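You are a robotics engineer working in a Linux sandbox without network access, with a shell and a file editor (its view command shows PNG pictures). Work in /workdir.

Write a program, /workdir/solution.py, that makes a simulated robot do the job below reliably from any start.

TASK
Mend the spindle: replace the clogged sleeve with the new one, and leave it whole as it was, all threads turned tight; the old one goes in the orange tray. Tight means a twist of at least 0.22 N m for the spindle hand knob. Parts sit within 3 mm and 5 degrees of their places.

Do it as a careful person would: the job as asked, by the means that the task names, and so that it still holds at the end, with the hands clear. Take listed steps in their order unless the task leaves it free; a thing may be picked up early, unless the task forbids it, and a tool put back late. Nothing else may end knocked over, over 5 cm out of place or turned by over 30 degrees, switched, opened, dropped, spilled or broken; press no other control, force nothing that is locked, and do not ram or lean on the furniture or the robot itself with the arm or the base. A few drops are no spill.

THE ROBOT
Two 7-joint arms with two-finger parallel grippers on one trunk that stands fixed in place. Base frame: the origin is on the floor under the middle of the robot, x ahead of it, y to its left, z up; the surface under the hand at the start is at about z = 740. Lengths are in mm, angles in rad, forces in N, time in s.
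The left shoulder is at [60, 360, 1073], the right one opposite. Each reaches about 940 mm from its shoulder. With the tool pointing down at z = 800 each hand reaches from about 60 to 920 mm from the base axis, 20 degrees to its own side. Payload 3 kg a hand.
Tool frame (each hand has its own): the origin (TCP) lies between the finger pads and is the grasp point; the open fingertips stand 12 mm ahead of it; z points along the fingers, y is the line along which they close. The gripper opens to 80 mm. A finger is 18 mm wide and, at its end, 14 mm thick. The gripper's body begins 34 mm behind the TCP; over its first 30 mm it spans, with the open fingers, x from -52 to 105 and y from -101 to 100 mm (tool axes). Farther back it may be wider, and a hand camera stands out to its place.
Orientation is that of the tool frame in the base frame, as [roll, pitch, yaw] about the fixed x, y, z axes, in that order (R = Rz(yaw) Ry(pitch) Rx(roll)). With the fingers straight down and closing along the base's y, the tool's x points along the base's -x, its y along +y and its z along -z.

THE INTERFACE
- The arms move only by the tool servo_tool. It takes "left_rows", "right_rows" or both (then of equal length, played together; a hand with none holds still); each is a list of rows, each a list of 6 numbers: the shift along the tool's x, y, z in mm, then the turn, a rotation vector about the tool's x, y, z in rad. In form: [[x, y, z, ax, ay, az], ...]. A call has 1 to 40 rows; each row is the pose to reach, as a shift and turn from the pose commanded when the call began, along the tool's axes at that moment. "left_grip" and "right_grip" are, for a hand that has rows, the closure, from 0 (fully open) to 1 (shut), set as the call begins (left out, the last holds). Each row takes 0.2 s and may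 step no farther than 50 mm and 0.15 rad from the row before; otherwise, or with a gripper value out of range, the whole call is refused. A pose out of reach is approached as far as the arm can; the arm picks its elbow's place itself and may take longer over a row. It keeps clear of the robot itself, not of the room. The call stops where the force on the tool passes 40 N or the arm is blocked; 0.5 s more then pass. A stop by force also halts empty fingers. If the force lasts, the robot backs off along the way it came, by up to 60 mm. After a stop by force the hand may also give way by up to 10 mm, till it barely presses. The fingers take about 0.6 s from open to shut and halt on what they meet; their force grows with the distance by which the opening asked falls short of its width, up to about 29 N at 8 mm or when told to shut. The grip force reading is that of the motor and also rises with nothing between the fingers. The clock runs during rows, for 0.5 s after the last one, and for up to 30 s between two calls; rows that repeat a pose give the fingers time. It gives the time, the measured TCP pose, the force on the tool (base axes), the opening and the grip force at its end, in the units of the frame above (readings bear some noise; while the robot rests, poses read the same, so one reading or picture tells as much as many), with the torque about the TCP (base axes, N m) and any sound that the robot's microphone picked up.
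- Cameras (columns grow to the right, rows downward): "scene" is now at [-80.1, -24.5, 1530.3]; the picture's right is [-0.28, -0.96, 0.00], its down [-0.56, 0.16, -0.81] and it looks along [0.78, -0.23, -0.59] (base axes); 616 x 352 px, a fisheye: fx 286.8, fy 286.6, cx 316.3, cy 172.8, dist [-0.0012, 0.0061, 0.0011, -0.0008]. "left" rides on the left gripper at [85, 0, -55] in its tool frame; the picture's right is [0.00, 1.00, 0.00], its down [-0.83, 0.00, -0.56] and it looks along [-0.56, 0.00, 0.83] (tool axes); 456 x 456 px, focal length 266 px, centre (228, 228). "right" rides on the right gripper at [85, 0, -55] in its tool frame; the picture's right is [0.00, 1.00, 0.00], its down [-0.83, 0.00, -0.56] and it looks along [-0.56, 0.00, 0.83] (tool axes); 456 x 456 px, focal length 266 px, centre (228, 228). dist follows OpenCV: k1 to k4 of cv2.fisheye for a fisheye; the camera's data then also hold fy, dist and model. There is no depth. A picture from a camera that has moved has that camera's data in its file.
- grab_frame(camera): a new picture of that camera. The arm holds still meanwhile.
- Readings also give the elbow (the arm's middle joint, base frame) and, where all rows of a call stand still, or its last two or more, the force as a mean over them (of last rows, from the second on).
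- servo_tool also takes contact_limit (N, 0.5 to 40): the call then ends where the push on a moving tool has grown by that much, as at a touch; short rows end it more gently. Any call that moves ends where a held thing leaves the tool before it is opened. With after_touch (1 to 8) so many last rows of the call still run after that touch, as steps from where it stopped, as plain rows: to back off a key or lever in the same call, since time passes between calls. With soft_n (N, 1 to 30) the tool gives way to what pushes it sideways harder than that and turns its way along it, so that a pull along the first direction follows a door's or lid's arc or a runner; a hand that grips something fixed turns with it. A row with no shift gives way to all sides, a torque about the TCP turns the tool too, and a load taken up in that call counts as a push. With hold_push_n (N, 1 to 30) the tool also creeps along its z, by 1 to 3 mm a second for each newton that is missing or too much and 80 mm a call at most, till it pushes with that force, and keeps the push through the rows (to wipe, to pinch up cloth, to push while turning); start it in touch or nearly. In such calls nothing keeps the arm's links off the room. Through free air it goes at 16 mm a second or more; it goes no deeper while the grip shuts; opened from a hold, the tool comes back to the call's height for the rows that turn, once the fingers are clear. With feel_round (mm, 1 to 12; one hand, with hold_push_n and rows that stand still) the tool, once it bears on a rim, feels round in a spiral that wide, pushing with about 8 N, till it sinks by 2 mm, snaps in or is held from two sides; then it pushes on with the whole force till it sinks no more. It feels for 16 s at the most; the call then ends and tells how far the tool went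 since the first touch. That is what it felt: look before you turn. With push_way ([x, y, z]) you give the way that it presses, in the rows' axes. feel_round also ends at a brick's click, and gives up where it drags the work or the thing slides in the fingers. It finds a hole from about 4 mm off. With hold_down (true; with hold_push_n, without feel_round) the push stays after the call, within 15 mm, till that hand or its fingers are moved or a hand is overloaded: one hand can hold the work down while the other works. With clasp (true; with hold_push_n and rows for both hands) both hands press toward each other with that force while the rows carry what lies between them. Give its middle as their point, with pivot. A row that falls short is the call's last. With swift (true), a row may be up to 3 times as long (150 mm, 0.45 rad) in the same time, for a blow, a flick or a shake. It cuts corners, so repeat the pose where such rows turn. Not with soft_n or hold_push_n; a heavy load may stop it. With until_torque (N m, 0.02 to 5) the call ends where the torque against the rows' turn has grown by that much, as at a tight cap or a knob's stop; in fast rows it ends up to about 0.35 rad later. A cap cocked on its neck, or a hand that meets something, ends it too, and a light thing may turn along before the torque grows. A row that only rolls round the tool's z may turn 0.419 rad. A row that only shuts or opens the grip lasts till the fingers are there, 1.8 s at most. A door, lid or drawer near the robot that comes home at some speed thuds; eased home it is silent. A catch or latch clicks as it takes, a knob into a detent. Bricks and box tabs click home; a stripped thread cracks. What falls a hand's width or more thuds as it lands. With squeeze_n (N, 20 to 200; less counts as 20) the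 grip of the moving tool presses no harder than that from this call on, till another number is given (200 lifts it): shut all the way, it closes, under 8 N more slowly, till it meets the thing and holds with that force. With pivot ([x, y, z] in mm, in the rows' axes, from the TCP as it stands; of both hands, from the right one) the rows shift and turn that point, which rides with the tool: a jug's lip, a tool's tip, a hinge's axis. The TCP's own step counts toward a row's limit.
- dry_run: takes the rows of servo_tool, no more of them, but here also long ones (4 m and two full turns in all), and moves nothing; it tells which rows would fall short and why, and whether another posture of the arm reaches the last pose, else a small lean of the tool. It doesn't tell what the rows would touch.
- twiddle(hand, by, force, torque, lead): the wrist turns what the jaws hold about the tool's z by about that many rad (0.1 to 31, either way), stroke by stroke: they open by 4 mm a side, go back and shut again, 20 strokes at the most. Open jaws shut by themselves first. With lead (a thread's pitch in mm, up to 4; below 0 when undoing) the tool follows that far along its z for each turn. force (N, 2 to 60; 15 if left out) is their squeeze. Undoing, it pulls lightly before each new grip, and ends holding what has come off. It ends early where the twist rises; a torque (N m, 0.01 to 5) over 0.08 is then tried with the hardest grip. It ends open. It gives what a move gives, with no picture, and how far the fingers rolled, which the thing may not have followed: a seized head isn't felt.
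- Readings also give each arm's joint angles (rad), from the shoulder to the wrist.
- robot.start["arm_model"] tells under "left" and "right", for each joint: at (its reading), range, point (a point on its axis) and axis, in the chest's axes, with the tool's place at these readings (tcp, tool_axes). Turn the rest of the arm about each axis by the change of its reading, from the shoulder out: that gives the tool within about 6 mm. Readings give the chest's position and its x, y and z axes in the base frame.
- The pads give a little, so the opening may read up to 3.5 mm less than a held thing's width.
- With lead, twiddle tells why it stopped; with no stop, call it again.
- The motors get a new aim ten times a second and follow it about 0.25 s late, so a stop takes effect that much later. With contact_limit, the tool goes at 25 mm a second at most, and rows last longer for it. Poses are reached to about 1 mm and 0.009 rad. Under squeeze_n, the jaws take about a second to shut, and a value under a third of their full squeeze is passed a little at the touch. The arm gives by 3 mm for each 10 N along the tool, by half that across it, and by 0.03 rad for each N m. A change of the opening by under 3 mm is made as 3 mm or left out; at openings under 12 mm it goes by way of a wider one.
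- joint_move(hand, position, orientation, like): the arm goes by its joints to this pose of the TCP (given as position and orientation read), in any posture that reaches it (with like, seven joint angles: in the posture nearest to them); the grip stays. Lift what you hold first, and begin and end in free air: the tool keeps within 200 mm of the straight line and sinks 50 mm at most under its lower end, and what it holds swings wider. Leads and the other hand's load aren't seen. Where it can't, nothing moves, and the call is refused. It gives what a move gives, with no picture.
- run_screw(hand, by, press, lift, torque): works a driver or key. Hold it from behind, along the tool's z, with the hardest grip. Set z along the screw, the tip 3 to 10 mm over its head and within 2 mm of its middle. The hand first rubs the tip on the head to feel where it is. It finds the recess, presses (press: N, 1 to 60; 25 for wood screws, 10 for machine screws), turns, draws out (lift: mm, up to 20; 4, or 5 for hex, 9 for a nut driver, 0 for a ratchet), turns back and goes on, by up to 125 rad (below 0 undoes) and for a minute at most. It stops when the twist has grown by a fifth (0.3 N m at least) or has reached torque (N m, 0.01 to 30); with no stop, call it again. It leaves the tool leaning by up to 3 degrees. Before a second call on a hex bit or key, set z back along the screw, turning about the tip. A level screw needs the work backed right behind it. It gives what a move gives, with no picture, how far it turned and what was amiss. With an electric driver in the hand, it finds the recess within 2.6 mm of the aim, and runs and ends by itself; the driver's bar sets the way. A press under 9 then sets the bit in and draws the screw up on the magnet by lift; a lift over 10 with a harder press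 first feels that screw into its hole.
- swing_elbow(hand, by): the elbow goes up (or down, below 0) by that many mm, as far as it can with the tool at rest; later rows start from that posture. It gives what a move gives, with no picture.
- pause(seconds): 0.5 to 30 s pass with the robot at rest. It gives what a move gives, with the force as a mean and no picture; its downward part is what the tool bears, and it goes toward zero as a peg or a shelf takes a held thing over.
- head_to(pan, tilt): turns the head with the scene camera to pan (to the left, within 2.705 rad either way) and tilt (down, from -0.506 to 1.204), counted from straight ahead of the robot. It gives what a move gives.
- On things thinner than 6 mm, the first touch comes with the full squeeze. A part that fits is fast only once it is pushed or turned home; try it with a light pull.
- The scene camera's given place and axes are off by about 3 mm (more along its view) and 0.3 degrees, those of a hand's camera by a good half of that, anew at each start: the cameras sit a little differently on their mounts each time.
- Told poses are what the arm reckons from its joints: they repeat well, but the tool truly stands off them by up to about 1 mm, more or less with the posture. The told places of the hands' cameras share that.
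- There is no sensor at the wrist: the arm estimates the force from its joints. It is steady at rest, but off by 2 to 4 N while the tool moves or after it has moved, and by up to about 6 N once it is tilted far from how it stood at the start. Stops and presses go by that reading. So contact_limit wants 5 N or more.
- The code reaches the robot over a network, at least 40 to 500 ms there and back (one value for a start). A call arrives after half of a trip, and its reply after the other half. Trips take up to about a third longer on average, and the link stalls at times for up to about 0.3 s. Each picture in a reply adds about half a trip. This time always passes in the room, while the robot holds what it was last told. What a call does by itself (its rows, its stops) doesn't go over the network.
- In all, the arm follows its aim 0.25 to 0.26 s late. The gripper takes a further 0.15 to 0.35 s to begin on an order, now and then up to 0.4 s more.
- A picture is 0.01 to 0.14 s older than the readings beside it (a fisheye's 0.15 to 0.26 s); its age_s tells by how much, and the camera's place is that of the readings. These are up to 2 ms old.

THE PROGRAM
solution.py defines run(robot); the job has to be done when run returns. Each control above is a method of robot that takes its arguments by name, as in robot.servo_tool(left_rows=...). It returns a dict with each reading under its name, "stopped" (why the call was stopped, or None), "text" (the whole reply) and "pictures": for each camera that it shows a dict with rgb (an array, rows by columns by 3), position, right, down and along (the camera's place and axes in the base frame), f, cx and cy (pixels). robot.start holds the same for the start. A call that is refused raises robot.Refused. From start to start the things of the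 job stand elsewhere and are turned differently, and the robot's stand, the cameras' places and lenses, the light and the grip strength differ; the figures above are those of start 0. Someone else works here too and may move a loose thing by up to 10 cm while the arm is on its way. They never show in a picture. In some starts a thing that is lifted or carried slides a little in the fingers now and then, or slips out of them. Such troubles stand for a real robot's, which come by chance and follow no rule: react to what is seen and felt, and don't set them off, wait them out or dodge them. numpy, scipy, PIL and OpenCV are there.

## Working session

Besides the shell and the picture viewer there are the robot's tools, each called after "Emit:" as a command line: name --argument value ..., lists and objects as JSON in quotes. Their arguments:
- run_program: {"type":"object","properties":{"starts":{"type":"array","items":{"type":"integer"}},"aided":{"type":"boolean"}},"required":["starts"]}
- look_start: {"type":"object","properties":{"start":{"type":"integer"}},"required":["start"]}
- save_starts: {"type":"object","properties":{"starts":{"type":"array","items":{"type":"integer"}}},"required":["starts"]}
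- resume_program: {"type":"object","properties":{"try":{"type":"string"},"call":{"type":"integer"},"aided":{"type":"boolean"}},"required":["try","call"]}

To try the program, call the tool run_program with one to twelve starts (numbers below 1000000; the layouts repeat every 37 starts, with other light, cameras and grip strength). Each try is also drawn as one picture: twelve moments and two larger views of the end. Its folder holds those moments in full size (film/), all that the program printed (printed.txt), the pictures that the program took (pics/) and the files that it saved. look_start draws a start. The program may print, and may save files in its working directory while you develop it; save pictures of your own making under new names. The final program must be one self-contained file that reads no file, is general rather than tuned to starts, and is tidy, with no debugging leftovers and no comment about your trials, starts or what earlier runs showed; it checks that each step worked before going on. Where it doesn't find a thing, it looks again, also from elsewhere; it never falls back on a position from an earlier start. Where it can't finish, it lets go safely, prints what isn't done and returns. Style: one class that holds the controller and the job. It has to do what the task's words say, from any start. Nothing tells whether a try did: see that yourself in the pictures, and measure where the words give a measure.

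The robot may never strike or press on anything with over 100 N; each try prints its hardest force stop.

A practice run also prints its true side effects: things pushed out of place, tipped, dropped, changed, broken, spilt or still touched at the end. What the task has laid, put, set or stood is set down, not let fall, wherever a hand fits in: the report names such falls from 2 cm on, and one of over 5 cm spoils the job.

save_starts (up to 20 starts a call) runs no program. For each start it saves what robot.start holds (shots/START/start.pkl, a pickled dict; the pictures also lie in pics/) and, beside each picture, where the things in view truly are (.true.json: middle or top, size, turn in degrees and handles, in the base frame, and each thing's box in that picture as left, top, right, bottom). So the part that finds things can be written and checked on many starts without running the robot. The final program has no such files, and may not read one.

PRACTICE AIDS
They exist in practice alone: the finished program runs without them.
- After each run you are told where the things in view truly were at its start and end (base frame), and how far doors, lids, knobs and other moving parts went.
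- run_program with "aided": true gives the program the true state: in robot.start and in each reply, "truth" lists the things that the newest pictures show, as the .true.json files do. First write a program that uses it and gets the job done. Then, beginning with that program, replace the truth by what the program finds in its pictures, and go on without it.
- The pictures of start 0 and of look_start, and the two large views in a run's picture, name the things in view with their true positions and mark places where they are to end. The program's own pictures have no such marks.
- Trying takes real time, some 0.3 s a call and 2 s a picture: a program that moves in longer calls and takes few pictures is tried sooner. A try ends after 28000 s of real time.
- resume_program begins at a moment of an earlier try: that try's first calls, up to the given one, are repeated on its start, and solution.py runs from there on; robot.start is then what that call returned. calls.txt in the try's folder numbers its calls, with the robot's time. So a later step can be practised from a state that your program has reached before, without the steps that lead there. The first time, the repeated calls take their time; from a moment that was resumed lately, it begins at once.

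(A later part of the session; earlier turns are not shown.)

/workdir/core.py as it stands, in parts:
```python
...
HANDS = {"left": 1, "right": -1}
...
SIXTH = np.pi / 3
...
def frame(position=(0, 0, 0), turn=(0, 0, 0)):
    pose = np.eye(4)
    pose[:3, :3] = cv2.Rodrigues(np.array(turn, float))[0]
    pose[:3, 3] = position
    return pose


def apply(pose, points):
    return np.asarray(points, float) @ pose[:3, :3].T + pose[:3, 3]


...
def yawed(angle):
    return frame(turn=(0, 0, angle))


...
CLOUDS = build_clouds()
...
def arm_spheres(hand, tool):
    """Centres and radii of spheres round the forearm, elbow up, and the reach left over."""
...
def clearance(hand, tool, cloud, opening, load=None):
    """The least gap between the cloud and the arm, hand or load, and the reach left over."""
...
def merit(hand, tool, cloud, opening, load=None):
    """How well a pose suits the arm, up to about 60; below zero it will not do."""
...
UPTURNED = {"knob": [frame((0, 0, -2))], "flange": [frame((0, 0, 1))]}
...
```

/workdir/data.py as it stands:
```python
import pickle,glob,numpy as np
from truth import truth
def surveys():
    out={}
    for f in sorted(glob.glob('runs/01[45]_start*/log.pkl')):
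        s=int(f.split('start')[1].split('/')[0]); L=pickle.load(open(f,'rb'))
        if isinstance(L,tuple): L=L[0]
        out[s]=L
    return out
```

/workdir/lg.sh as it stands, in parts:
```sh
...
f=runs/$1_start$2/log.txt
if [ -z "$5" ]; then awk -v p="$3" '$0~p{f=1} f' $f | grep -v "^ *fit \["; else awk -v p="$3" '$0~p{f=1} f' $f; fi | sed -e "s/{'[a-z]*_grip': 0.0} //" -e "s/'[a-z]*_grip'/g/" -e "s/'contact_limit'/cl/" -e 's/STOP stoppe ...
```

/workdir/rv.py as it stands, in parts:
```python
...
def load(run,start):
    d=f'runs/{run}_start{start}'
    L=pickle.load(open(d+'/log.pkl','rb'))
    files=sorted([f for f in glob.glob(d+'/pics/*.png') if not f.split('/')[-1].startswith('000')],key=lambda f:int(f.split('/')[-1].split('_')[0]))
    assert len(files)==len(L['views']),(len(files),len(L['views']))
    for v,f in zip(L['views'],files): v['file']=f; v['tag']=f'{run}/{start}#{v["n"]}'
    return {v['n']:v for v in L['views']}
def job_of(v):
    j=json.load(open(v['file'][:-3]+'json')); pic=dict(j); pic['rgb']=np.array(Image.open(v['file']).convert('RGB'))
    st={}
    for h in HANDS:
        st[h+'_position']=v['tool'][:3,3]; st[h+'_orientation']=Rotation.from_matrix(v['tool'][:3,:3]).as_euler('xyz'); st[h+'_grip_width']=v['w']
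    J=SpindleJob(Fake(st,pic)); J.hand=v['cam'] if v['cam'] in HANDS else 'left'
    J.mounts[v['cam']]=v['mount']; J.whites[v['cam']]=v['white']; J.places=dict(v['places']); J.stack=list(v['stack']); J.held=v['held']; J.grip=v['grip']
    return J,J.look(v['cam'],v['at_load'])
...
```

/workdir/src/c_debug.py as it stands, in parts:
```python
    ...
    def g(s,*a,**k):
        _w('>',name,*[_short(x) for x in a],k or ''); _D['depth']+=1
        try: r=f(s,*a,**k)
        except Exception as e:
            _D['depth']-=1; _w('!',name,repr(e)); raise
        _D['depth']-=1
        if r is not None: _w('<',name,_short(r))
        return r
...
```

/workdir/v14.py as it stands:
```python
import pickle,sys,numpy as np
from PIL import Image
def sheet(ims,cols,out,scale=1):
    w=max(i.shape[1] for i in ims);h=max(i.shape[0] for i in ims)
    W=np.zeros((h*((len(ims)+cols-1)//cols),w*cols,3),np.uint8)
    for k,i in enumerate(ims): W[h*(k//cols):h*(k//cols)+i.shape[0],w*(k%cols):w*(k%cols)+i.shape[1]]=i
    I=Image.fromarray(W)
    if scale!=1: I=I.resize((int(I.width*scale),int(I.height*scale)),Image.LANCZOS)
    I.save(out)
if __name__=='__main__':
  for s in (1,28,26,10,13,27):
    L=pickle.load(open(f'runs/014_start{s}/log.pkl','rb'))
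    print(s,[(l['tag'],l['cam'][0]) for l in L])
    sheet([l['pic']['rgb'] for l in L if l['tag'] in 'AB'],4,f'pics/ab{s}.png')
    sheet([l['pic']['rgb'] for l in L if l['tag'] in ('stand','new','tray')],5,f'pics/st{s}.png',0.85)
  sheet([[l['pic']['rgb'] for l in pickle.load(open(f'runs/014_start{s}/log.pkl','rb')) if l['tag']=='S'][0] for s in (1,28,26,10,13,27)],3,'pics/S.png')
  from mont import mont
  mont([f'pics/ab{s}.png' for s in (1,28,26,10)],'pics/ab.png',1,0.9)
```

```bash
cd /workdir && sed -n 880,1200p runs/023_start117/log.txt | sed -e "s/{'[a-z]*_grip': 0.0} //" -e "s/'[a-z]*_grip'/g/" -e "s/'contact_limit'/cl/" -e 's/^ *//' | grep -v -E "^> (sight_load|check_load|sight_spindle|sight_part|sight_seated)" | cut -c1-150 | sed -n 55,290p
```

```text
#361 t665 r 20r [548.7, -269.1, 954.1] tw 1.65 F [0.6, -1.0, 1.2] Tz -0.02 w 79.8 0.0  
#362 t667 r 5r [586.5, -201.0, 909.0] tw 2.19 F [-1.1, -0.5, 1.2] Tz 0.01 w 79.8 0.1  
#363 t668 r 3r [585.8, -201.3, 823.4] tw 2.19 F [-0.2, -1.5, 1.6] Tz 0.07 w 79.8 0.0  
#364 look right  stand e[ 0.3 -0.2  0. ] tilt0 yaw61.0; knob e[0.  0.1 0.7] tilt180 yaw-112.0;
fit ['knob'] q 0.51 [ 0.24  0.44 -0.01 -0.05 -0.03  0.3 ] [ 0.05 -0.04  0.03  0.    0.    0.  ]
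< sight_part 0.49
#365 t670 r 3r [584.9, -201.5, 793.7] tw 2.19 F [0.5, -1.3, 0.8] Tz -0.05 w 79.8 0.1  
#366 t672 r 5r {cl: 9} [584.3, -200.8, 768.2] tw 2.19 F [0.0, -1.9, 1.2] Tz 0.01 w 79.8 0.0  the right forearm leant on something, up to 13 N
#367 t674 r 1r  [585.2, -201.1, 768.1] tw 2.19 F [-0.3, -1.8, 2.0] Tz -0.02 w 79.8 0.0  
#368 t675 r 1r  [586.5, -201.0, 769.4] tw 2.19 F [0.3, -1.8, 1.1] Tz -0.05 w 79.8 0.1  
#369 t676 r 1r  [586.2, -200.0, 769.4] tw 2.19 F [0.1, -1.7, 0.4] Tz -0.08 w 79.8 0.1  
#370 t677 r 1r  [586.1, -199.9, 769.3] tw 2.18 F [-0.4, -1.9, 1.0] Tz -0.01 w 79.8 0.0  
#371 t678 r 1r  [586.2, -201.1, 769.2] tw 2.19 F [0.0, -1.9, 0.5] Tz 0.07 w 79.8 0.1  
#372 t680 r 1r {'squeeze_n': 200, g: 1.0} [586.2, -201.1, 769.3] tw 2.19 F [0.1, -1.7, 0.7] Tz 0.07 w 19.3 37.1  
> measure_grip knob False 
#373 look right  stand e[ 0.3 -0.2  0. ] tilt0 yaw61.0; knob e[-0.2 -0.  -0.3] tilt180 yaw-112.0;
fit ['knob'] q 0.43 [-0.28 -0.75  0.11 -0.01 -0.54  0.  ] 
fit ['knob'] q 0.24 [-0.33 -0.55  0.07 -0.01 -2.93  0.  ] 
fit ['knob'] q 0.30 [-1.85 -0.76 -0.5  -0.01 -0.83  0.  ] 
fit ['knob'] q 0.30 [-1.06 -0.74  2.48 -0.02 -0.78  0.  ] 
fit ['knob'] q 0.43 [-0.28 -0.75  0.11 -0.01 -0.54  0.  ] 
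fit ['knob'] q 0.22 [ 2.63 -0.09 -2.47  0.    5.09 -0.  ] 
fit ['knob'] q 0.41 [-0.28 -0.72  3.12 -0.01  6.62  0.  ] 
fit ['knob'] q 0.23 [ 1.28 -0.1  -1.75  0.    1.17  0.  ] 
fit ['knob'] q 0.22 [0.5  0.32 0.2  0.   2.34 0.  ] 
< sight_load (0.43,T[ 0.4 -0.8  2. ][-0.01  0.    1.  ])
#374 t683 r 6r  [586.2, -200.9, 793.6] tw 2.19 F [0.7, -2.0, -0.1] Tz -0.09 w 19.3 36.5  
> hand_over 
> travel T[ 480. -150. 1150.][ 0.  0. -1.] 
#375 t687 r 15r  [586.7, -200.5, 1149.9] tw 2.19 F [-0.2, -1.9, 0.5] Tz 0.05 w 19.3 37.4  
#376 t691 r 13r  [480.8, -150.3, 1150.0] tw 0.33 F [-0.1, -1.5, 1.4] Tz 0.0 w 19.3 37.1  
#377 look right  stand e[ 0.3 -0.2  0. ] tilt0 yaw61.0; knob e[0.5 0.2 0.5] tilt177 yaw151.0;
fit ['knob'] q 0.46 [-0.   -0.18 -0.05 -0.01  0.   -0.  ] 
fit ['knob'] q 0.19 [ 0.01  0.06 -0.13  0.   -0.   -0.  ] 
fit ['knob'] q 0.21 [-0.03  0.03 -2.79 -0.    0.   -0.  ] 
fit ['knob'] q 0.22 [-0.01 -0.03  1.09 -0.    0.   -0.  ] 
fit ['knob'] q 0.46 [-0.14 -0.24  0.03 -0.   -0.2  -0.  ] 
fit ['knob'] q 0.19 [ 0.79  0.24 -1.98 -0.   -4.62 -0.  ] 
fit ['knob'] q 0.46 [ 0.07 -0.24  3.04 -0.    7.75 -0.  ] 
fit ['knob'] q 0.18 [ 1.19 -0.1  -1.68  0.    1.56 -0.  ] 
fit ['knob'] q 0.25 [-1.72  0.57  1.67  0.    4.02 -0.  ] 
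< sight_load (0.60,T[ 0.5 -1.   2.1][-0.01  0.    1.  ])
< check_load False
#378 t696 r 18r  [480.8, -0.6, 1150.0] tw 0.08 F [-1.2, -1.3, 0.0] Tz -0.05 w 18.9 36.8  
#379 t702 l 18r {g: 0.11499999999999999} [479.7, 120.8, 1150.1] tw 1.31 F [0.2, -2.4, 0.5] Tz 0.33 w 70.8 0.1  
#380 t704 l 5r  [481.2, 55.0, 1149.6] tw 1.41 F [-0.7, -1.0, 0.4] Tz 0.23 w 70.8 0.1  
#381 t706 l 8r {cl: 10} [480.9, 24.4, 1149.7] tw 1.46 F [-1.2, -2.3, -0.1] Tz 0.45 w 70.8 0.1  
#382 t708 l 1r {'squeeze_n': 200, g: 1.0} [480.8, 24.8, 1149.3] tw 1.46 F [-0.7, -2.2, 0.2] Tz 0.38 w 39.7 36.9  
> withdraw 80 
#383 t711 r 1r [480.0, 0.8, 1150.2] tw 0.08 F [-1.4, -1.7, 0.2] Tz -0.13 w 80.0 0.0  
#384 t714 r 9r  [480.0, -119.4, 1149.9] tw 0.27 F [-1.4, -0.6, 0.0] Tz -0.1 w 80.0 0.1  
#385 t720 r 21r  [400.7, -539.8, 1130.6] tw -0.30 F [0.4, -0.6, 1.5] Tz 0.1 w 80.0 0.1  
#386 t725 l 18r  [480.1, 151.1, 1150.8] tw 1.25 F [-0.4, -2.7, 0.9] Tz -0.09 w 39.7 37.1  
#387 look left  stand e[ 0.3 -0.2  0. ] tilt0 yaw61.0; knob e[ 0.9 -0.2 -1.1] tilt2 yaw-160.0;
fit ['knob'] q 0.45 [-1.72 -0.24  0.44 -0.   -2.79  0.  ] 
fit ['knob'] q 0.42 [ 0.1   0.49  2.14 -0.   -3.54  0.  ] 
fit ['knob'] q 0.09 [-0.54 -0.33  1.   -0.   -1.13  0.  ] 
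fit ['knob'] q 0.13 [-0.44  0.15  0.49 -0.    0.92  0.  ] 
fit ['knob'] q 0.45 [-1.72 -0.24  0.44 -0.   -2.79  0.  ] 
fit ['knob'] q 0.24 [ 0.91  0.5  -0.6  -0.   -7.01 -0.  ] 
fit ['knob'] q 0.41 [-1.08  0.02  2.82 -0.    4.66  0.  ] 
fit ['knob'] q 0.16 [ 0.33 -0.22 -0.02  0.   -0.7   0.  ] 
fit ['knob'] q 0.40 [ 1.93 -0.01 -0.1  -0.    4.82  0.  ] 
< sight_load (0.45,T[-0.2 -0.5 22.9][ 0.05 -0.   -1.  ])
> put_aside left [1 holds] 
#388 look left  stand e[ 0.3 -0.2  0. ] tilt0 yaw61.0; knob e[-0.4 -0.4 -0.6] tilt2 yaw-160.0;
fit ['knob'] q 0.45 [-0.01 -0.02  0.08 -0.    0.    0.  ] 
fit ['knob'] q 0.21 [ 0.01  0.11  2.84  0.   -0.   -0.  ] 
fit ['knob'] q 0.09 [-0.    0.02  0.87 -0.   -0.    0.  ] 
fit ['knob'] q 0.11 [ 0.    0.05  0.18  0.   -0.    0.  ] 
fit ['knob'] q 0.47 [-0.32  0.02  0.16 -0.   -0.64  0.  ] 
fit ['knob'] q 0.21 [ 0.73  0.2   0.36 -0.   -1.72  0.  ] 
fit ['knob'] q 0.45 [ 0.15  0.08  2.96 -0.    7.28 -0.  ] 
fit ['knob'] q 0.20 [ 0.22  0.43 -1.06  0.   -2.98  0.  ] 
fit ['knob'] q 0.37 [ 3.07  0.32  0.24 -0.01  7.98  0.  ] 
< sight_load (0.59,T[-0.2 -0.5 22.8][ 0.05 -0.   -1.  ])
< check_load False
> best_spot left [1 holds] 
< best_spot T[640. 110. 740.][0. 0. 1.]
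> travel T[640.5 109.  792.9][-0.    0.05 -1.  ] 
#389 t730 l 12r  [640.0, 109.7, 1150.0] tw -0.38 F [-0.8, 0.4, 1.5] Tz -0.12 w 39.5 36.3  
#390 t734 l 15r  [639.7, 108.9, 793.6] tw -0.38 F [-0.1, -0.2, 0.9] Tz -0.09 w 39.5 36.7  
#391 look left  stand e[ 0.3 -0.2  0. ] tilt0 yaw61.0; knob e[ 0.2 -0.2  0.2] tilt3 yaw111.0;
> set_down T[640. 110. 740.][0. 0. 1.] 
#392 look left  stand e[ 0.3 -0.2  0. ] tilt0 yaw61.0; knob e[ 0.2 -0.2  0.2] tilt3 yaw111.0;
fit ['knob'] q 0.43 [-0.   -0.01 -0.45 -0.   -0.   -0.  ] 
fit ['knob'] q 0.44 [ 0.   -0.01  3.51 -0.   -0.   -0.  ] 
fit ['knob'] q 0.07 [ 0.   -0.    0.87 -0.   -0.   -0.  ] 
fit ['knob'] q 0.07 [ 0.    0.05  1.02  0.   -0.   -0.  ] 
fit ['knob'] q 0.42 [ 0.34 -0.23 -0.56  0.    0.68 -0.  ] 
fit ['knob'] q 0.27 [ 1.55  0.1   0.06 -0.   -8.35 -0.  ] 
fit ['knob'] q 0.41 [ 0.58 -0.14  2.17  0.    7.53 -0.  ] 
fit ['knob'] q 0.17 [ 0.71  1.09 -0.29  0.01 -0.81 -0.  ] 
fit ['knob'] q 0.35 [ 3.06 -0.07 -0.35  0.    8.28 -0.  ] 
< sight_load (0.57,T[-0.3 -0.5 23.3][ 0.05 -0.   -1.  ])
< check_load False
#393 t737 l 4r {cl: 8} [639.8, 108.8, 774.3] tw -0.38 F [-0.8, -1.5, 3.0] Tz -0.01 w 39.5 36.5  
#394 t740 l 7r {cl: 6} [640.4, 108.7, 762.8] tw -0.38 F [0.9, -1.8, 5.2] Tz 0.03 w 39.5 36.7  
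> let_go T[640. 110. 740.][0. 0. 1.] 
#395 t741 l 1r {g: 0.24} [640.0, 109.2, 761.4] tw -0.38 F [0.1, -0.2, 1.5] Tz 0.06 w 60.5 0.1  
#396 t743 l 4r  [639.9, 109.8, 806.7] tw -0.38 F [-0.6, -1.1, -0.6] Tz -0.07 w 60.5 0.0  
#397 look left  stand e[ 0.3 -0.2  0. ] tilt0 yaw61.0;
fit ['knob'] q 0.25 [-0.7  -0.4   0.    0.    0.   -1.56] 
! sight_part RuntimeError('the knob is not where it was')
! set_down RuntimeError('the knob is not where it was')
! put_aside RuntimeError('the knob is not where it was')
! fetch RuntimeError('the knob is not where it was')
! fasten RuntimeError('the knob is not where it was')
> recover knob 
> back_off 
#398 t745 l 1r [639.8, 109.5, 806.6] tw -0.38 F [-1.4, -1.0, -0.3] Tz -0.09 w 80.0 0.0  
#399 t747 l 4r  [639.7, 109.3, 836.4] tw -0.38 F [-1.5, 0.0, 1.5] Tz -0.01 w 80.0 0.0  
> find_spindle knob 
> view_spindle 190 0.80 
> travel T[737.3   2.8 930. ][ 0.  0. -1.] 
#400 t750 l 9r [736.3, 3.4, 929.9] tw 0.80 F [-1.0, 0.5, 0.6] Tz -0.06 w 80.0 0.1  
#401 look left  stand e[ 0.3 -0.2  0. ] tilt0 yaw61.0; knob e[  98.3 -107.2  109.5] tilt0 yaw111.0;
< view_spindle view
fit ['stand', 'new sleeve', 'flange', 'collar'] q 0.80 [0.03 0.09 0.   0.   0.   0.  ] 
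< sight_spindle 0.09
< find_spindle view
> sight_mounted knob view {'anywhere': True}
fit ['knob'] q 0.13 [-0.01  0.01 -0.65  0.    0.   -3.05] 
> search_part knob 
> locate knob [640.   110.   752.65] 
> views_of [640.   110.   752.65] 
> travel T[595. 110. 910.][ 0.  0. -1.] 
#402 t754 l 9r [594.1, 109.8, 910.9] tw -0.35 F [0.1, -1.3, 0.8] Tz -0.11 w 80.0 0.0  
#403 look left  stand e[ 0.3 -0.1  0. ] tilt0 yaw61.0;
> travel T[685. 110. 910.][ 0.  0. -1.] 
#404 t756 l 3r [684.4, 111.1, 909.9] tw -0.41 F [-1.1, -0.9, 0.6] Tz -0.07 w 80.0 0.1  
#405 look left  stand e[ 0.3 -0.1  0. ] tilt0 yaw61.0;
< views_of (view,view)
fit ['knob'] q 0.72 [-0.32 -0.1   0.07 -0.72  1.31  6.01] 
fit ['knob'] q 0.72 [-0.1  -0.3   0.11 -1.69 -0.24 -8.69] 
fit ['knob'] q 0.57 [  2.58   0.98  -1.09   4.47 -12.69  -5.14] 
fit ['knob'] q 0.51 [ 1.97 -0.34 -0.98 -4.68 -9.37  8.54] 
fit ['knob'] q 0.44 [ 0.3   0.4  -0.46 -3.37  0.68 -5.64] 
fit ['knob'] q 0.54 [  3.31  -1.4   -2.98  -3.52  -8.59 -11.49] 
fit ['knob'] q 0.71 [-0.11  0.43  0.    0.    0.   -0.29] 
< locate True
> fasten knob 
> fetch knob left [1 holds] 
> take left knob [1 holds] 
> grasp left knob [1 holds] 
> travel T[638.7 109.8 817.5][ 0.  0. -1.] 
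#406 t760 l 7r [638.0, 110.1, 835.3] tw 0.52 F [-0.9, -1.6, 1.7] Tz 0.01 w 80.0 0.0  
#407 t762 l 1r [637.9, 110.1, 818.3] tw 0.51 F [-0.7, -1.9, 2.0] Tz -0.05 w 80.0 0.0  
#408 look left  stand e[ 0.3 -0.1  0. ] tilt0 yaw61.0;
fit ['knob'] q 0.69 [-0.14  0.44  0.    0.    0.    0.11] 
< sight_part 0.46
#409 t764 l 3r {g: 0.24} [638.1, 110.1, 788.0] tw 0.51 F [0.1, -0.5, 1.7] Tz 0.01 w 60.9 0.0  
#410 t766 l 6r {cl: 9} [637.5, 110.5, 762.8] tw 0.51 F [0.4, -1.1, 1.3] Tz -0.01 w 60.9 0.1  
#411 t767 l 1r  [637.6, 110.5, 763.0] tw 0.51 F [0.2, -1.0, 1.4] Tz -0.02 w 60.9 0.1  
#412 t768 l 1r  [638.7, 110.6, 762.0] tw 0.51 F [0.0, -1.3, 1.3] Tz 0.12 w 60.9 0.1  
#413 t771 l 1r {'squeeze_n': 200, g: 1.0} [638.6, 110.7, 762.0] tw 0.52 F [0.4, -1.2, 1.9] Tz 0.06 w 36.8 37.0  
> measure_grip knob True 
#414 look left  stand e[ 0.3 -0.1  0. ] tilt0 yaw61.0; knob e[-0.1  0.5 -0.5] tilt0 yaw111.0;
fit ['knob'] q 0.61 [-0.24  0.07  0.    0.    0.    0.  ] 
#415 t774 l 6r  [638.4, 110.7, 786.9] tw 0.52 F [0.3, -0.1, 0.2] Tz -0.11 w 36.8 36.7  
> start_thread 
> bring_over_shaft 2.65 
#416 look left  stand e[ 0.3 -0.1  0. ] tilt0 yaw61.0; knob e[-0.6  0.6  0.4] tilt0 yaw111.0;
fit ['knob'] q 0.73 [ 0.04 -0.17  0.07 -0.01  0.01 -0.  ] 
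< sight_load (0.87,T[-0.1 -0.3 21.9][-0. -0. -1.])
< check_load False
> travel T[737.2   2.8 907. ][ 0.  0. -1.] 
#417 t776 l 6r  [638.5, 110.6, 898.3] tw 0.52 F [-0.1, -1.0, -0.8] Tz -0.03 w 0.0 28.5 STOP stopped in row 5 (left hand): the held thing left the tool
#418 t778 l pause {'seconds': 0.8} [638.6, 110.5, 898.2] tw 0.52 F [-0.1, -1.0, -1.3] Tz -0.03 w 0.0 28.6  
! travel RuntimeError('the knob left the fingers')
! bring_over_shaft RuntimeError('the knob left the fingers')
! start_thread RuntimeError('the knob left the fingers')
! fasten RuntimeError('the knob left the fingers')
> recover knob 
> back_off 
#419 t780 l 1r {g: np.float64(0.75)} [638.7, 110.5, 898.2] tw 0.52 F [0.0, -0.9, -1.2] Tz -0.03 w 19.9 0.1  
#420 t782 l 4r  [638.6, 110.4, 928.0] tw 0.52 F [-0.7, -0.4, -0.4] Tz -0.03 w 19.9 0.1  
> find_spindle knob 
> view_spindle 190 0.80 
> travel T[737.3   2.9 930. ][ 0.  0. -1.] 
#421 t784 l 4r [737.3, 2.7, 929.4] tw 0.80 F [-0.3, -0.6, 0.1] Tz -0.06 w 80.0 0.1  
#422 look left  stand e[ 0.3 -0.1  0. ] tilt0 yaw61.0; knob e[  -1.7 -164.1  109.5] tilt180 yaw78.0;
< view_spindle view
fit ['stand', 'new sleeve', 'flange', 'collar'] q 0.78 [-0.1  -0.16  0.    0.    0.    0.  ] 
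< sight_spindle 0.19
< find_spindle view
> sight_mounted knob view {'anywhere': True}
fit ['knob'] q 0.13 [-0.01 -0.01  0.09  0.    0.   -2.3 ] 
> search_part knob 
> locate knob [638.57 110.34 888.85] 
> views_of [638.57 110.34 888.85] 
> travel T[593.6 110.3 910. ][ 0.  0. -1.] 
#423 t788 l 9r [593.9, 110.4, 909.1] tw -0.35 F [0.1, -1.7, 0.7] Tz -0.06 w 80.0 0.1  
#424 look left  stand e[ 0.3 -0.3  0. ] tilt0 yaw61.0;
> travel T[683.6 110.3 910. ][ 0.  0. -1.] 
#425 t790 l 3r [683.8, 110.0, 909.8] tw -0.40 F [0.2, -1.0, 0.9] Tz -0.11 w 80.0 0.1  
#426 look left  stand e[ 0.3 -0.3  0. ] tilt0 yaw61.0;
< views_of (view,view)
fit ['knob'] q 0.32 [ 3.1  -0.47  0.32 -0.93 -3.06 -1.3 ] 
fit ['knob'] q 0.18 [ 3.29  0.01 -1.87 -7.81 -0.88 -4.55] 
fit ['knob'] q 0.19 [-0.23 -0.94  0.34 -4.7  -0.06 -4.91] 
fit ['knob'] q 0.19 [ 0.15 -0.22 -0.71  5.95 -6.41  3.78] 
fit ['knob'] q 0.16 [-0.93  1.13  0.9   4.7  -3.08  0.24] 
fit ['knob'] q 0.19 [ 1.75  0.58  0.28 -0.18  0.97  4.67] 
< locate False
> views_of [638.57 110.34 888.85] 300 
> travel T[ 593.6  110.3 1040. ][ 0.  0. -1.] 
#427 t793 l 4r [593.4, 110.2, 1039.0] tw -0.34 F [0.0, 0.1, 0.0] Tz -0.06 w 80.0 0.0  
#428 look left  stand e[ 0.3 -0.3  0. ] tilt0 yaw61.0;
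> travel T[ 683.6  110.3 1040. ][ 0.  0. -1.] 
#429 t796 l 3r [683.4, 110.6, 1039.9] tw -0.40 F [-0.8, -0.4, -0.4] Tz -0.03 w 80.0 0.1  
#430 look left  stand e[ 0.3 -0.3  0. ] tilt0 yaw61.0;
< views_of (view,view)
> likely_places knob (view,view) 3 arr 
< likely_places [3 holds]
> locate knob [735. 170. 740.] 
> views_of [735. 170. 740.] 
> travel T[703.2 138.2 910. ][ 0.  0. -1.] 
#431 t799 l 6r [703.0, 138.4, 909.8] tw 0.33 F [-0.9, -1.6, 1.8] Tz -0.03 w 80.0 0.0  
#432 look left  stand e[ 0.3 -0.3  0. ] tilt0 yaw61.0;
> travel T[766.8 201.8 910. ][ 0.  0. -1.] 
#433 t801 l 3r [767.3, 200.9, 910.1] tw 0.22 F [-0.8, -1.5, 1.4] Tz -0.06 w 80.0 0.0  
#434 look left  stand e[ 0.3 -0.3  0. ] tilt0 yaw61.0;
< views_of (view,view)
fit ['knob'] q 0.63 [ 1.29  0.05 -1.09  0.98 -0.71 -3.25] 
fit ['knob'] q 0.63 [-0.34 -0.03 -1.1   1.1  -0.58 11.67] 
fit ['knob'] q 0.49 [ 3.05  2.04 -3.33  1.2   1.53  0.22] 
fit ['knob'] q 0.63 [ -0.28  -0.21  -1.08   1.18   0.31 -18.19] 
fit ['knob'] q 0.40 [ 0.19 -1.43  1.63 -3.25 -2.03  1.57] 
fit ['knob'] q 0.46 [-0.06 -0.02  0.51  4.7  -4.49  1.89] 
< locate True
> fasten knob 
> fetch knob left [1 holds] 
> take left knob [1 holds] 
> grasp left knob [1 holds] 
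! grasp RuntimeError('the knob cannot be reached')
```

```bash
cd /workdir && grep -c "leant" runs/02[0-3]_start*/log.txt | grep -v ":0"; grep -h "leant" runs/02[0-3]_start*/log.txt | cut -c1-200; cat > t20.py <<'E'
from rv import *
V=load('023',117); v=V[max(V)]; J,_=job_of(v)
for k,p in J.places.items(): print(k,p[:3,3],p[:3,2], np.degrees(np.arctan2(p[1,0],p[0,0])))
print({k:(t['centre'],t.get('yaw')) for k,t in v['truth'].items()})
V2=V[434]; 
pose=frame((738.6,166.3,766.4),(0,np.pi,0))
for hand in HANDS:
    cloud=J.cloud(['knob'],hand)
    for spin in np.arange(6)*SIXTH:
        t=pose@yawed(spin)@UPTURNED['knob'][0]
        print(hand,round(spin,2),clearance(hand,t,cloud,80),merit(hand,t,cloud,80))
E
python t20.py; ls runs/023_start117 runs/023_start117/film
```

```text
runs/023_start117/log.txt:1
        #366 t672 r 5r {'contact_limit': 9} [584.3, -200.8, 768.2] tw 2.19 F [0.0, -1.9, 1.2] Tz 0.01 w 79.8 0.0  the right forearm leant on something, up to 13 N
leaflet [ 465. -190.  740.] [0. 0. 1.] 84.0
stand [737.37   2.48 740.  ] [0. 0. 1.] 0.9043532513441995
tray [710. 260. 740.] [0. 0. 1.] 105.00000000000001
old sleeve [710.92 259.71 744.13] [-0.  0.  1.] 45.00000720363164
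flange [737.48   2.32 818.95] [0. 0. 1.] 0.9043532513441995
collar [737.14   2.09 833.98] [0. 0. 1.] 0.9043532513441995
new sleeve [737.55   2.61 764.15] [0. 0. 1.] 0.9043532513441995
runs/023_start117:
calls.txt
film
film.png
log.pkl
log.txt
pics
printed.txt
solution.py

runs/023_start117/film:
00_0s.png
01_39s.png
02_62s.png
03_108s.png
04_157s.png
05_195s.png
06_275s.png
07_340s.png
08_475s.png
09_654s.png
10_730s.png
11_848s.pngTraceback (most recent call last):
  File "/workdir/t20.py", line 4, in <module>
    print({k:(t['centre'],t.get('yaw')) for k,t in v['truth'].items()})
              ~^^^^^^^^^^
KeyError: 'centre'
```

```bash
cd /workdir && sed -i "s/print({k:(t\['centre'\],t.get('yaw')) for k,t in v\['truth'\].items()})/print(v['truth'])/" t20.py && python t20.py | cut -c1-2500
```

```text
leaflet [ 465. -190.  740.] [0. 0. 1.] 84.0
stand [737.37   2.48 740.  ] [0. 0. 1.] 0.9043532513441995
tray [710. 260. 740.] [0. 0. 1.] 105.00000000000001
old sleeve [710.92 259.71 744.13] [-0.  0.  1.] 45.00000720363164
flange [737.48   2.32 818.95] [0. 0. 1.] 0.9043532513441995
collar [737.14   2.09 833.98] [0. 0. 1.] 0.9043532513441995
new sleeve [737.55   2.61 764.15] [0. 0. 1.] 0.9043532513441995
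{'sanding spindle stand': {'name': 'sanding spindle stand', 'centre': [737.0, 3.0, 800.0], 'size': [144.0, 144.0, 120.0], 'yaw': 61.0, 'tilt': 0, 'foot_top_z': [740.0, 860.0]}, 'new sleeve': {'name': 'new sleeve', 'centre': [738.0, 3.0, 791.0], 'size': [51.0, 51.0, 55.0], 'yaw': 143.0, 'tilt': 0, 'foot_top_z': [764.0, 819.0]}, 'top flange': {'name': 'top flange', 'centre': [738.0, 3.0, 827.0], 'size': [54.0, 54.0, 15.0], 'yaw': 96.0, 'tilt': 0, 'foot_top_z': [819.0, 834.0]}, 'brass spacing collar': {'name': 'brass spacing collar', 'centre': [737.0, 3.0, 842.0], 'size': [22.0, 22.0, 15.0], 'yaw': 33.0, 'tilt': 0, 'foot_top_z': [834.0, 849.0]}, 'spindle hand knob': {'name': 'spindle hand knob', 'centre': [739.0, 167.0, 753.0], 'size': [37.0, 43.0, 27.0], 'yaw': 78.0, 'tilt': 180, 'foot_top_z': [740.0, 767.0]}, 'clogged sleeve': {'name': 'clogged sleeve', 'centre': [711.0, 260.0, 771.0], 'size': [51.0, 51.0, 55.0], 'yaw': 105.0, 'tilt': 0, 'foot_top_z': [744.0, 799.0]}, 'scrap tray': {'name': 'scrap tray', 'top': [707.0, 256.0, 744.0], 'size': [124.0, 144.0], 'yaw': 103.0}, 'orange tray': {'name': 'orange tray', 'centre': [707.0, 256.0, 757.0], 'size': [130.0, 150.0, 35.0], 'yaw': 103.0, 'tilt': 0, 'foot_top_z': [740.0, 775.0]}}
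left 0.0 (np.float64(3.201400189940955), np.float64(94.03325435753857)) 20.97114974202197
left 1.05 (np.float64(6.4270286955775315), np.float64(94.03325435753857)) 25.767574574453445
left 2.09 (np.float64(-3.334055300773116), np.float64(94.03325435753857)) -13.334055300773116
left 3.14 (np.float64(3.201400189940955), np.float64(94.03325435753857)) 19.44909511954942
left 4.19 (np.float64(6.427028695577563), np.float64(94.03325435753857)) -10
left 5.24 (np.float64(-3.3340553007730023), np.float64(94.03325435753857)) -13.334055300773002
right 0.0 (np.float64(3.201400189940955), np.float64(-57.52696378221367)) -67.52696378221367
right 1.05 (np.float64(6.4270286955775315), np.float64(-57.52696378221367)) -67.52696378221367
right 2.09 (np.float64(-3.334055300773116), np.float64(-57.52696378221367)) -67.52696378221367
right 3.14 (np.float64(3.201400189940955), np.float64(-57.52696378221367)) -67.52696378221367
right 4.19 (np.float64(6.427028695577563), np.float64(-57.52696378221367)) -67.52696378221367
right 5.24 (np.float64(-3.3340553007730023), np.float64(-57.52696378221367)) -67.52696378221367
```

View /workdir/runs/023_start117/film.png

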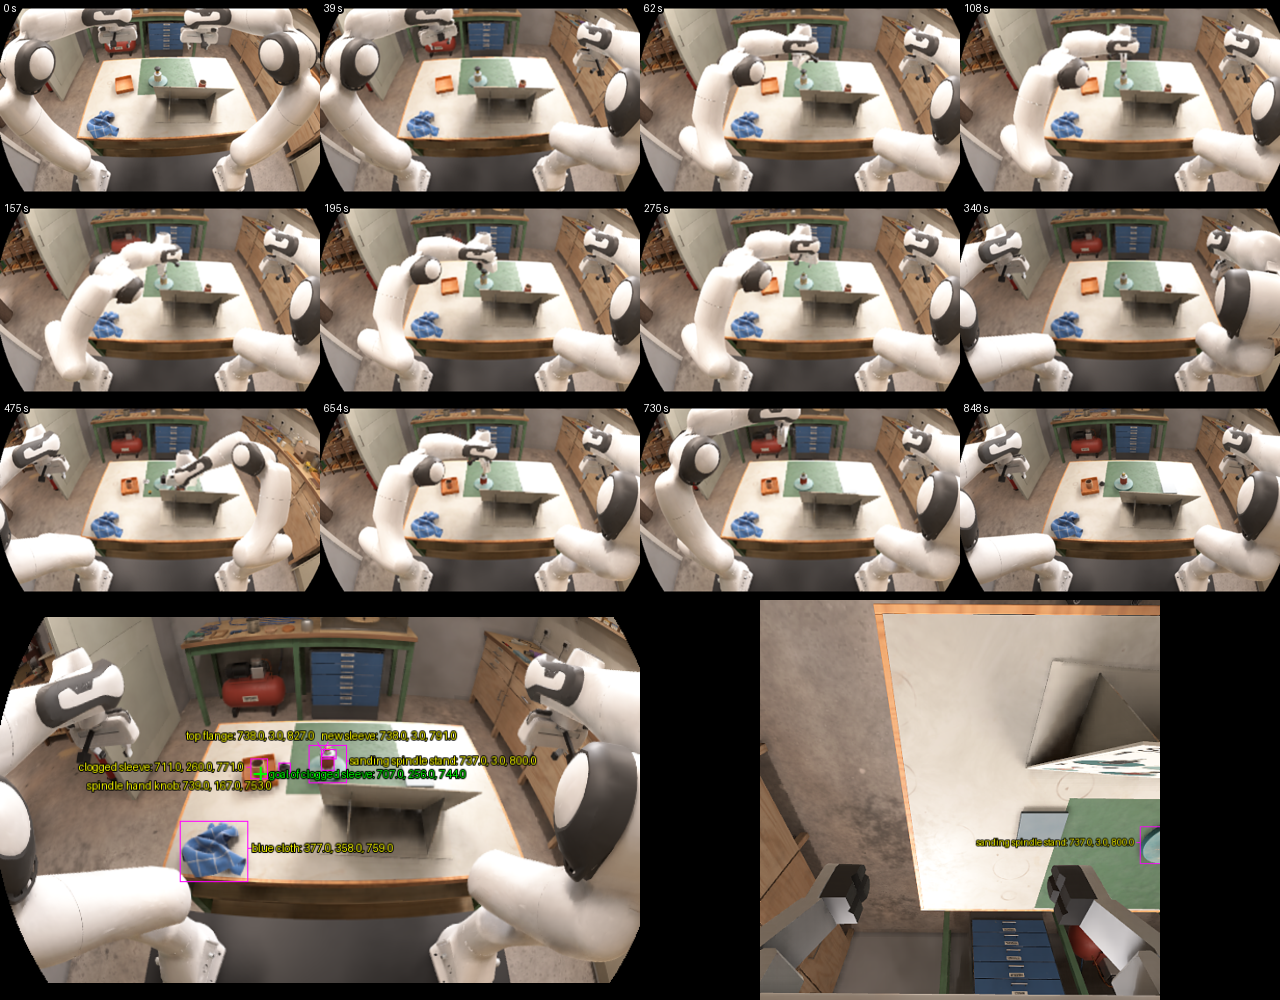

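```bash
cd /workdir && cat t14.py; cat > t21.py <<'E'
from rv import *
import pickle
V=load('023',117); v=V[373]; J,_=job_of(v)
L=pickle.load(open('runs/023_start117/log.pkl','rb'))
print(v['truth'].get('spindle leaflet'), [x['truth'].get('spindle leaflet') for x in V.values() if 'spindle leaflet' in x['truth']][:1])
cloud=apply(J.places['leaflet'],CLOUDS['leaflet'])
for c in L['calls']:
    if 362<=c[0]<=368:
        t=frame(c[3],Rotation.from_euler('xyz',c[4]).as_rotvec())
        C,R,s=arm_spheres(c[1],t); d=cdist(C,cloud); g=d.min(1)-R; k=g.argmin()
        print(c[0],c[3],c[2],'elbow',c[5],C[-1],'gap',g.min().round(1),k,C[k],cloud[d[k].argmin()],clearance(c[1],t,cloud,80))
E
python t21.py | cut -c1-400; sed -n 905,935p runs/023_start117/log.txt | cut -c1-170
```

```text
import sys,glob,pickle,numpy as np
from core import *
np.set_printoptions(precision=0,suppress=True,linewidth=200)
def joints(m): return [{k:m[k][i] for k in ('at','range','point','axis')} for i in range(7)]
def fk(model,q):
    T=np.eye(4); pts=[]
    for j,a in zip(joints(model),q):
        p=np.array(j['point'],float); pts.append(apply(T,p))
        T=T@frame(p)@frame(turn=np.array(j['axis'])*(a-j['at']))@frame(-p)
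    return np.array(pts)+[0,0,1073]
for d in sorted(sum([glob.glob(f'runs/{r}_start*') for r in sys.argv[1:]],[])):
    L=pickle.load(open(d+'/log.pkl','rb')); lf=None
    for v in L['views']:
        if 'spindle leaflet' in v['truth']: lf=v['truth']['spindle leaflet']
    P=L['views'][-1]['places'].get('leaflet'); cl=apply(P,on_leaflet(np.linspace(-212,212,60)[:,None],np.linspace(0,308,40))) if P is not None else None
    sw={h:[] for h in HANDS}; best=(1e9,); lim={h:9 for h in HANDS}
    for n,h,q,p,o,e in L['calls']:
        m=L['model'][h]; J=fk(m,q); tool=frame(p,Rotation.from_euler('xyz',o).as_rotvec())
        c,r,_=arm_spheres(h,tool); sw[h].append((np.linalg.norm(c[-1]-e),n))
        lim[h]=min(lim[h],*[min(a-j['range'][0],j['range'][1]-a) for a,j in zip(q,joints(m))])
        if cl is not None:
            w=J[5]; seg=np.linspace(w,np.array(e),20); g=cdist(seg,cl).min()
            gm=np.min(cdist(c,cl).min(1)-r)
            if g<best[0]: best=(g,n,h,gm,sw[h][-1][0])
    print(d[5:],' '.join('%s elbow err max %.0f@%d med %.0f lim %.2f'%(h[0],*max(sw[h]),np.median([x[0] for x in sw[h]]),lim[h]) for h in HANDS),'| axis-leaflet %.0f #%d %s modelgap %.0f elbowerr %.0f'%best if len(best)>1 else '', 'truth' if lf else '')
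{'name': 'spindle leaflet', 'centre': [452.0, -188.0, 873.0], 'size': [420.0, 193.0, 265.0], 'yaw': 86.0, 'tilt': 0, 'foot_top_z': [740.0, 1005.0]} [{'name': 'spindle leaflet', 'centre': [464.0, -189.0, 873.0], 'size': [420.0, 193.0, 265.0], 'yaw': 86.0, 'tilt': 0, 'foot_top_z': [740.0, 1005.0]}]
362 [586.5, -201.0, 909.0] [-0.07, 0.271, 0.365, 2.182, -0.12, 0.75, -2.899] elbow [220.0, -341.9, 1356.9] [ 212.2  -314.9  1358.43] gap 87.9 6 [ 491.25 -159.57 1119.37] [ 411.78 -148.88 1007.19] (np.float64(73.23442012049887), np.float64(246.70288312336402))
363 [585.8, -201.3, 823.4] [-0.035, 0.456, 0.311, 2.183, -0.227, 0.576, -2.826] elbow [269.8, -342.1, 1322.1] [ 258.34 -301.19 1325.73] gap 32.1 6 [ 490.45 -159.62 1033.77] [ 420.74 -149.82  991.47] (np.float64(30.27515879899247), np.float64(248.11157473139684))
364 [585.8, -201.3, 823.4] [-0.035, 0.456, 0.311, 2.183, -0.227, 0.576, -2.826] elbow [269.8, -342.1, 1322.1] [ 258.34 -301.19 1325.73] gap 32.1 6 [ 490.45 -159.62 1033.77] [ 420.74 -149.82  991.47] (np.float64(30.27515879899247), np.float64(248.11157473139684))
365 [584.9, -201.5, 793.7] [-0.016, 0.524, 0.286, 2.173, -0.264, 0.52, -2.8] elbow [286.9, -340.1, 1307.0] [ 274.41 -296.46 1311.03] gap 17.0 6 [ 489.7  -160.42 1004.05] [ 429.71 -150.76  975.76] (np.float64(16.331914257240253), np.float64(245.6596299181969))
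366 [584.3, -200.8, 768.2] [0.002, 0.583, 0.264, 2.157, -0.293, 0.476, -2.779] elbow [301.0, -337.9, 1293.0] [ 288.04 -292.01 1296.71] gap 4.4 6 [ 489.19 -160.43  978.55] [ 447.63 -152.65  944.32] (np.float64(4.136867587939364), np.float64(241.6478495547359))
367 [585.2, -201.1, 768.1] [0.002, 0.585, 0.264, 2.154, -0.293, 0.476, -2.779] elbow [301.1, -338.0, 1292.0] [ 288.46 -292.13 1296.31] gap 5.1 6 [ 490.13 -160.63  978.45] [ 447.63 -152.65  944.32] (np.float64(4.909622582952381), np.float64(240.86638251455577))
368 [586.5, -201.0, 769.4] [0.0, 0.585, 0.265, 2.152, -0.291, 0.48, -2.78] elbow [300.9, -339.2, 1292.9] [ 288.29 -292.3  1296.53] gap 6.9 6 [ 491.44 -160.44  979.75] [ 447.63 -152.65  944.32] (np.float64(6.595367383695571), np.float64(239.8712125649992))
        fit ['collar'] q 0.24 [-0.   -0.04 -0.22 -0.   -0.   -0.  ] 
        fit ['collar'] q 0.18 [-0.   -0.01  0.71 -0.   -0.   -0.  ] 
        fit ['collar'] q 0.15 [ 0.   -0.02  0.34 -0.   -0.    0.  ] 
        fit ['collar'] q 0.75 [ 1.04  0.38 -0.73 -0.    0.93  0.  ] 
      < sight_load (0.76,T[-0.3  0.1 13.9][-0.01 -0.   -1.  ])
    < check_load False
    #345 t630 l 1r  [737.5, 2.9, 875.7] tw -0.04 F [-0.9, -0.6, 0.7] Tz -0.03 w 21.0 38.0  
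    #346 t632 l 15r {'contact_limit': 6.333333333333333} [737.6, 3.6, 872.7] tw -0.04 F [0.1, 0.0, 1.2] Tz 0.02 w 21.0 37.0 STOP stopped in row 5 (left hand): the force o
    #347 t634 l pause {'seconds': 0.8} [737.8, 3.4, 873.6] tw -0.04 F [0.1, -0.5, 1.2] Tz 0.06 w 21.0 37.3  
    #348 t635 l 2r  [736.9, 1.9, 875.7] tw -0.03 F [-0.1, 0.1, -0.2] Tz 0.05 w 21.0 37.0  
    #349 t637 l 15r {'contact_limit': 6.666666666666667} [737.9, 1.4, 873.5] tw -0.03 F [0.5, -0.4, 1.2] Tz 0.09 w 20.8 37.0 STOP stopped in row 5 (left hand): the force 
    #350 t639 l pause {'seconds': 0.8} [738.0, 1.4, 873.5] tw -0.03 F [0.4, -0.5, 1.2] Tz 0.1 w 20.8 36.8  
    #351 t640 l 2r  [737.9, 3.8, 876.0] tw -0.04 F [-1.8, -1.2, 0.0] Tz -0.04 w 20.8 36.7  
    #352 t644 l 15r {'contact_limit': 7.0} [738.0, 3.7, 860.0] tw -0.04 F [0.5, -2.0, 2.0] Tz 0.04 w 20.8 36.6 STOP stopped in row 11 (left hand): the force on the tool c
    #353 t645 l pause {'seconds': 0.8} [738.0, 3.7, 860.0] tw -0.04 F [0.5, -2.1, 2.1] Tz 0.03 w 20.8 37.4  
    #354 t647 l 1r  [736.6, 3.3, 861.7] tw -0.04 F [0.4, -0.4, 0.1] Tz -0.08 w 20.8 36.9  
    #355 t649 l 8r {'contact_limit': 7.333333333333333} [736.9, 3.6, 848.5] tw -0.04 F [3.8, 3.1, 4.1] Tz -0.02 w 20.8 36.8  
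    #356 t650 l 1r  [737.0, 3.6, 848.8] tw -0.04 F [2.4, 1.2, 1.5] Tz -0.02 w 20.8 37.3  
    > let_go T[737.5   2.7 834. ][0. 0. 1.] 
      #357 t652 l 1r {'left_grip': 0.4375} [737.0, 3.4, 849.2] tw -0.04 F [1.0, 0.8, 2.5] Tz -0.03 w 44.7 0.0  
      #358 t654 l 4r  [736.2, 3.4, 894.6] tw -0.04 F [1.3, -1.4, 0.7] Tz -0.1 w 44.7 0.0  
    #359 look left  stand e[ 0.5 -0.3  0. ] tilt0 yaw61.0; knob e[0.  0.1 0.7] tilt180 yaw-112.0;
    > sight_spindle view {'doubtful': 'collar'}
      fit ['stand', 'new sleeve', 'flange'] q 0.80 [-0.22  0.15  0.    0.    0.    0.  ] 
    < sight_spindle 0.27
    > sight_mounted collar view 
      fit ['collar'] q 0.77 [-0.24 -0.39 -0.02  0.    0.    0.  ] 
    < sight_mounted -0.02
> fasten knob 
  > fetch knob left [1 holds] 
    > take right knob [1 holds] 
```

```bash
cd /workdir && python t14.py 020 023 | cut -c1-220 | awk '{print $1,$(NF-8),$(NF-7),$(NF-6),$(NF-5),$(NF-4),$(NF-3),$(NF-2),$(NF-1)}'; ls; sed -n 1,60p t8.py
```

```text
020_start1 axis-leaflet 60 #216 right modelgap 32 elbowerr 16
020_start10 axis-leaflet 216 #201 left modelgap 57 elbowerr 26
020_start100 axis-leaflet 63 #151 left modelgap 26 elbowerr 19
020_start101 axis-leaflet 264 #213 left modelgap 85 elbowerr 26
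020_start103 axis-leaflet 283 #219 left modelgap 124 elbowerr 30
020_start104 axis-leaflet 255 #202 right modelgap 111 elbowerr 54
020_start105 axis-leaflet 26 #274 left modelgap 18 elbowerr 5
020_start106 axis-leaflet 160 #34 left modelgap 167 elbowerr 101
020_start107 axis-leaflet 102 #204 left modelgap 64 elbowerr 68
020_start2 axis-leaflet 246 #206 right modelgap 104 elbowerr 88
020_start45 axis-leaflet 74 #231 left modelgap 19 elbowerr 16
020_start73 axis-leaflet 301 #183 left modelgap 157 elbowerr 53
023_start100 axis-leaflet 130 #36 left modelgap 113 elbowerr 56
023_start106 axis-leaflet 72 #230 left modelgap 43 elbowerr 27
023_start108 axis-leaflet 88 #200 right modelgap 46 elbowerr 17
023_start109 axis-leaflet 53 #206 left modelgap 26 elbowerr 17
023_start111 axis-leaflet 63 #209 left modelgap 49 elbowerr 18
023_start112 axis-leaflet 64 #308 right modelgap 21 elbowerr 11
023_start113 axis-leaflet 253 #190 right modelgap 105 elbowerr 35
023_start114 axis-leaflet 306 #229 left modelgap 141 elbowerr 74
023_start115 axis-leaflet 289 #200 left modelgap 120 elbowerr 25
023_start116 axis-leaflet 77 #176 right modelgap 33 elbowerr 36
023_start117 axis-leaflet 79 #370 right modelgap 4 elbowerr 47
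023_start118 axis-leaflet 70 #235 left modelgap 42 elbowerr 16
__pycache__
all.txt
arm.py
build.sh
core.py
data.py
dev.py
ed.py
geo.py
lg.sh
lib_explore.py
mont.py
pics
qs.py
runs
rv.py
shots
solution.py
src
start0
t1.py
t10.py
t11.py
t12.py
t13.py
t14.py
t15.py
t16.py
t2.py
t20.py
t21.py
t3.py
t4.py
t5.py
t6.py
t7.py
t8.py
t9.py
truth.py
v14.py
import sys,time,numpy as np,cv2
import dev
from core import *
from data import *
from truth import start
from v14 import sheet
class Rb:
    class Refused(Exception): pass
ims=[]
for s,L in surveys().items():
    T={**truth(s%37),**L[4]['truth']}
    r=Rb(); r.start=start(s%37); J=SpindleJob(r); V=dev.views_of(L[:5]); J.survey=lambda st:V
    t0=time.time(); J.find_things(); stand=J.places['stand']
    ratings={hand:min(merit(hand,raised(stand,h)@yawed(middle_yaw(hand,stand[:3,3]))@DOWN,J.cloud(['stand',*J.stack],hand),80) for h in(95,150))+0.02*HANDS[hand]*stand[1,3] for hand in HANDS}
    J.hand=J.main=max(ratings,key=ratings.get)
    out='%2d %s L%3.0f R%3.0f newerr %s'%(s,J.main[0],ratings['left'],ratings['right'],np.round(J.places['new sleeve'][:2,3]-T['new sleeve']['centre'][:2]))
    J.places['new sleeve']=frame(np.array(T['new sleeve']['centre'])-[0,0,27.5])
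    im=np.dstack([(J.free>0)*150,(J.free>0)*150+(J.mat>0)*80,(J.free>0)*150]).astype(np.uint8); im=cv2.resize(im,None,fx=2,fy=2,interpolation=0)
    def dot(p,c,r): cv2.circle(im,(int((p[1]+700)/2.5),int((p[0]-200)/2.5)),r,c,-1)
    for p in J.cloud(): dot(p,(0,0,255),0)
    try:
      for n in('knob','collar','flange','old sleeve'):
        m,g,_=J.best_grip(J.main,n,J.places[n],True,['stand',*J.stack]); J.stack.remove(n); J.held=n
        tk=J.main if n!='old sleeve' else J.tray_hand()
        if n=='old sleeve': out+=' tray%s%3.0f'%(tk[0],J.best_setting(tk,n,g,J.tray_seat(),['tray'])[0])
        if n=='old sleeve' and tk==J.main: J.places.pop(n); continue
        P=J.best_spot(n,g,tk); J.places[n]=P; out+=' | %s %2.0f>%2.0f,%2.0f'%(n[:3],m,merit(J.main,P@inverse(g),J.cloud([n]),80),J.best_grip(tk,n,P,True)[0]); dot(P[:2,3],{'k':(0,0,0),'c':(255,255,0),'f':(255,255,255),'o':(255,128,0)}[n[0]],int(SHAPES[n]['radius']/2.5))
      J.places.pop('old sleeve',0); n='new sleeve'; J.held=None
      d=J.best_grip(J.main,n,J.places[n],True)[0]; (m,g,_),h=max(((J.best_grip(h,n,J.places[n],False),h) for h in HANDS),key=lambda o:o[0][0])
      out+=' | new direct %2.0f loose %s%2.0f'%(d,h[0],m)
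      if not d>min(25,max(0,m-10)):
        J.hand=h; J.held=n; P=J.best_spot(n,g,J.main); out+=' relay %2.0f,%2.0f'%(merit(h,P@inverse(g),J.cloud([n]),80),J.best_grip(J.main,n,P,True)[0]); dot(P[:2,3],(255,0,0),10)
    except RuntimeError as e: out+=' !'+str(e)
    print(out,'%.0fs'%(time.time()-t0)); cv2.putText(im,str(s),(5,20),0,.7,(255,0,255),2); ims.append(im[:380,60:500])
sheet(ims,5,'pics/o.png',0.85)
```

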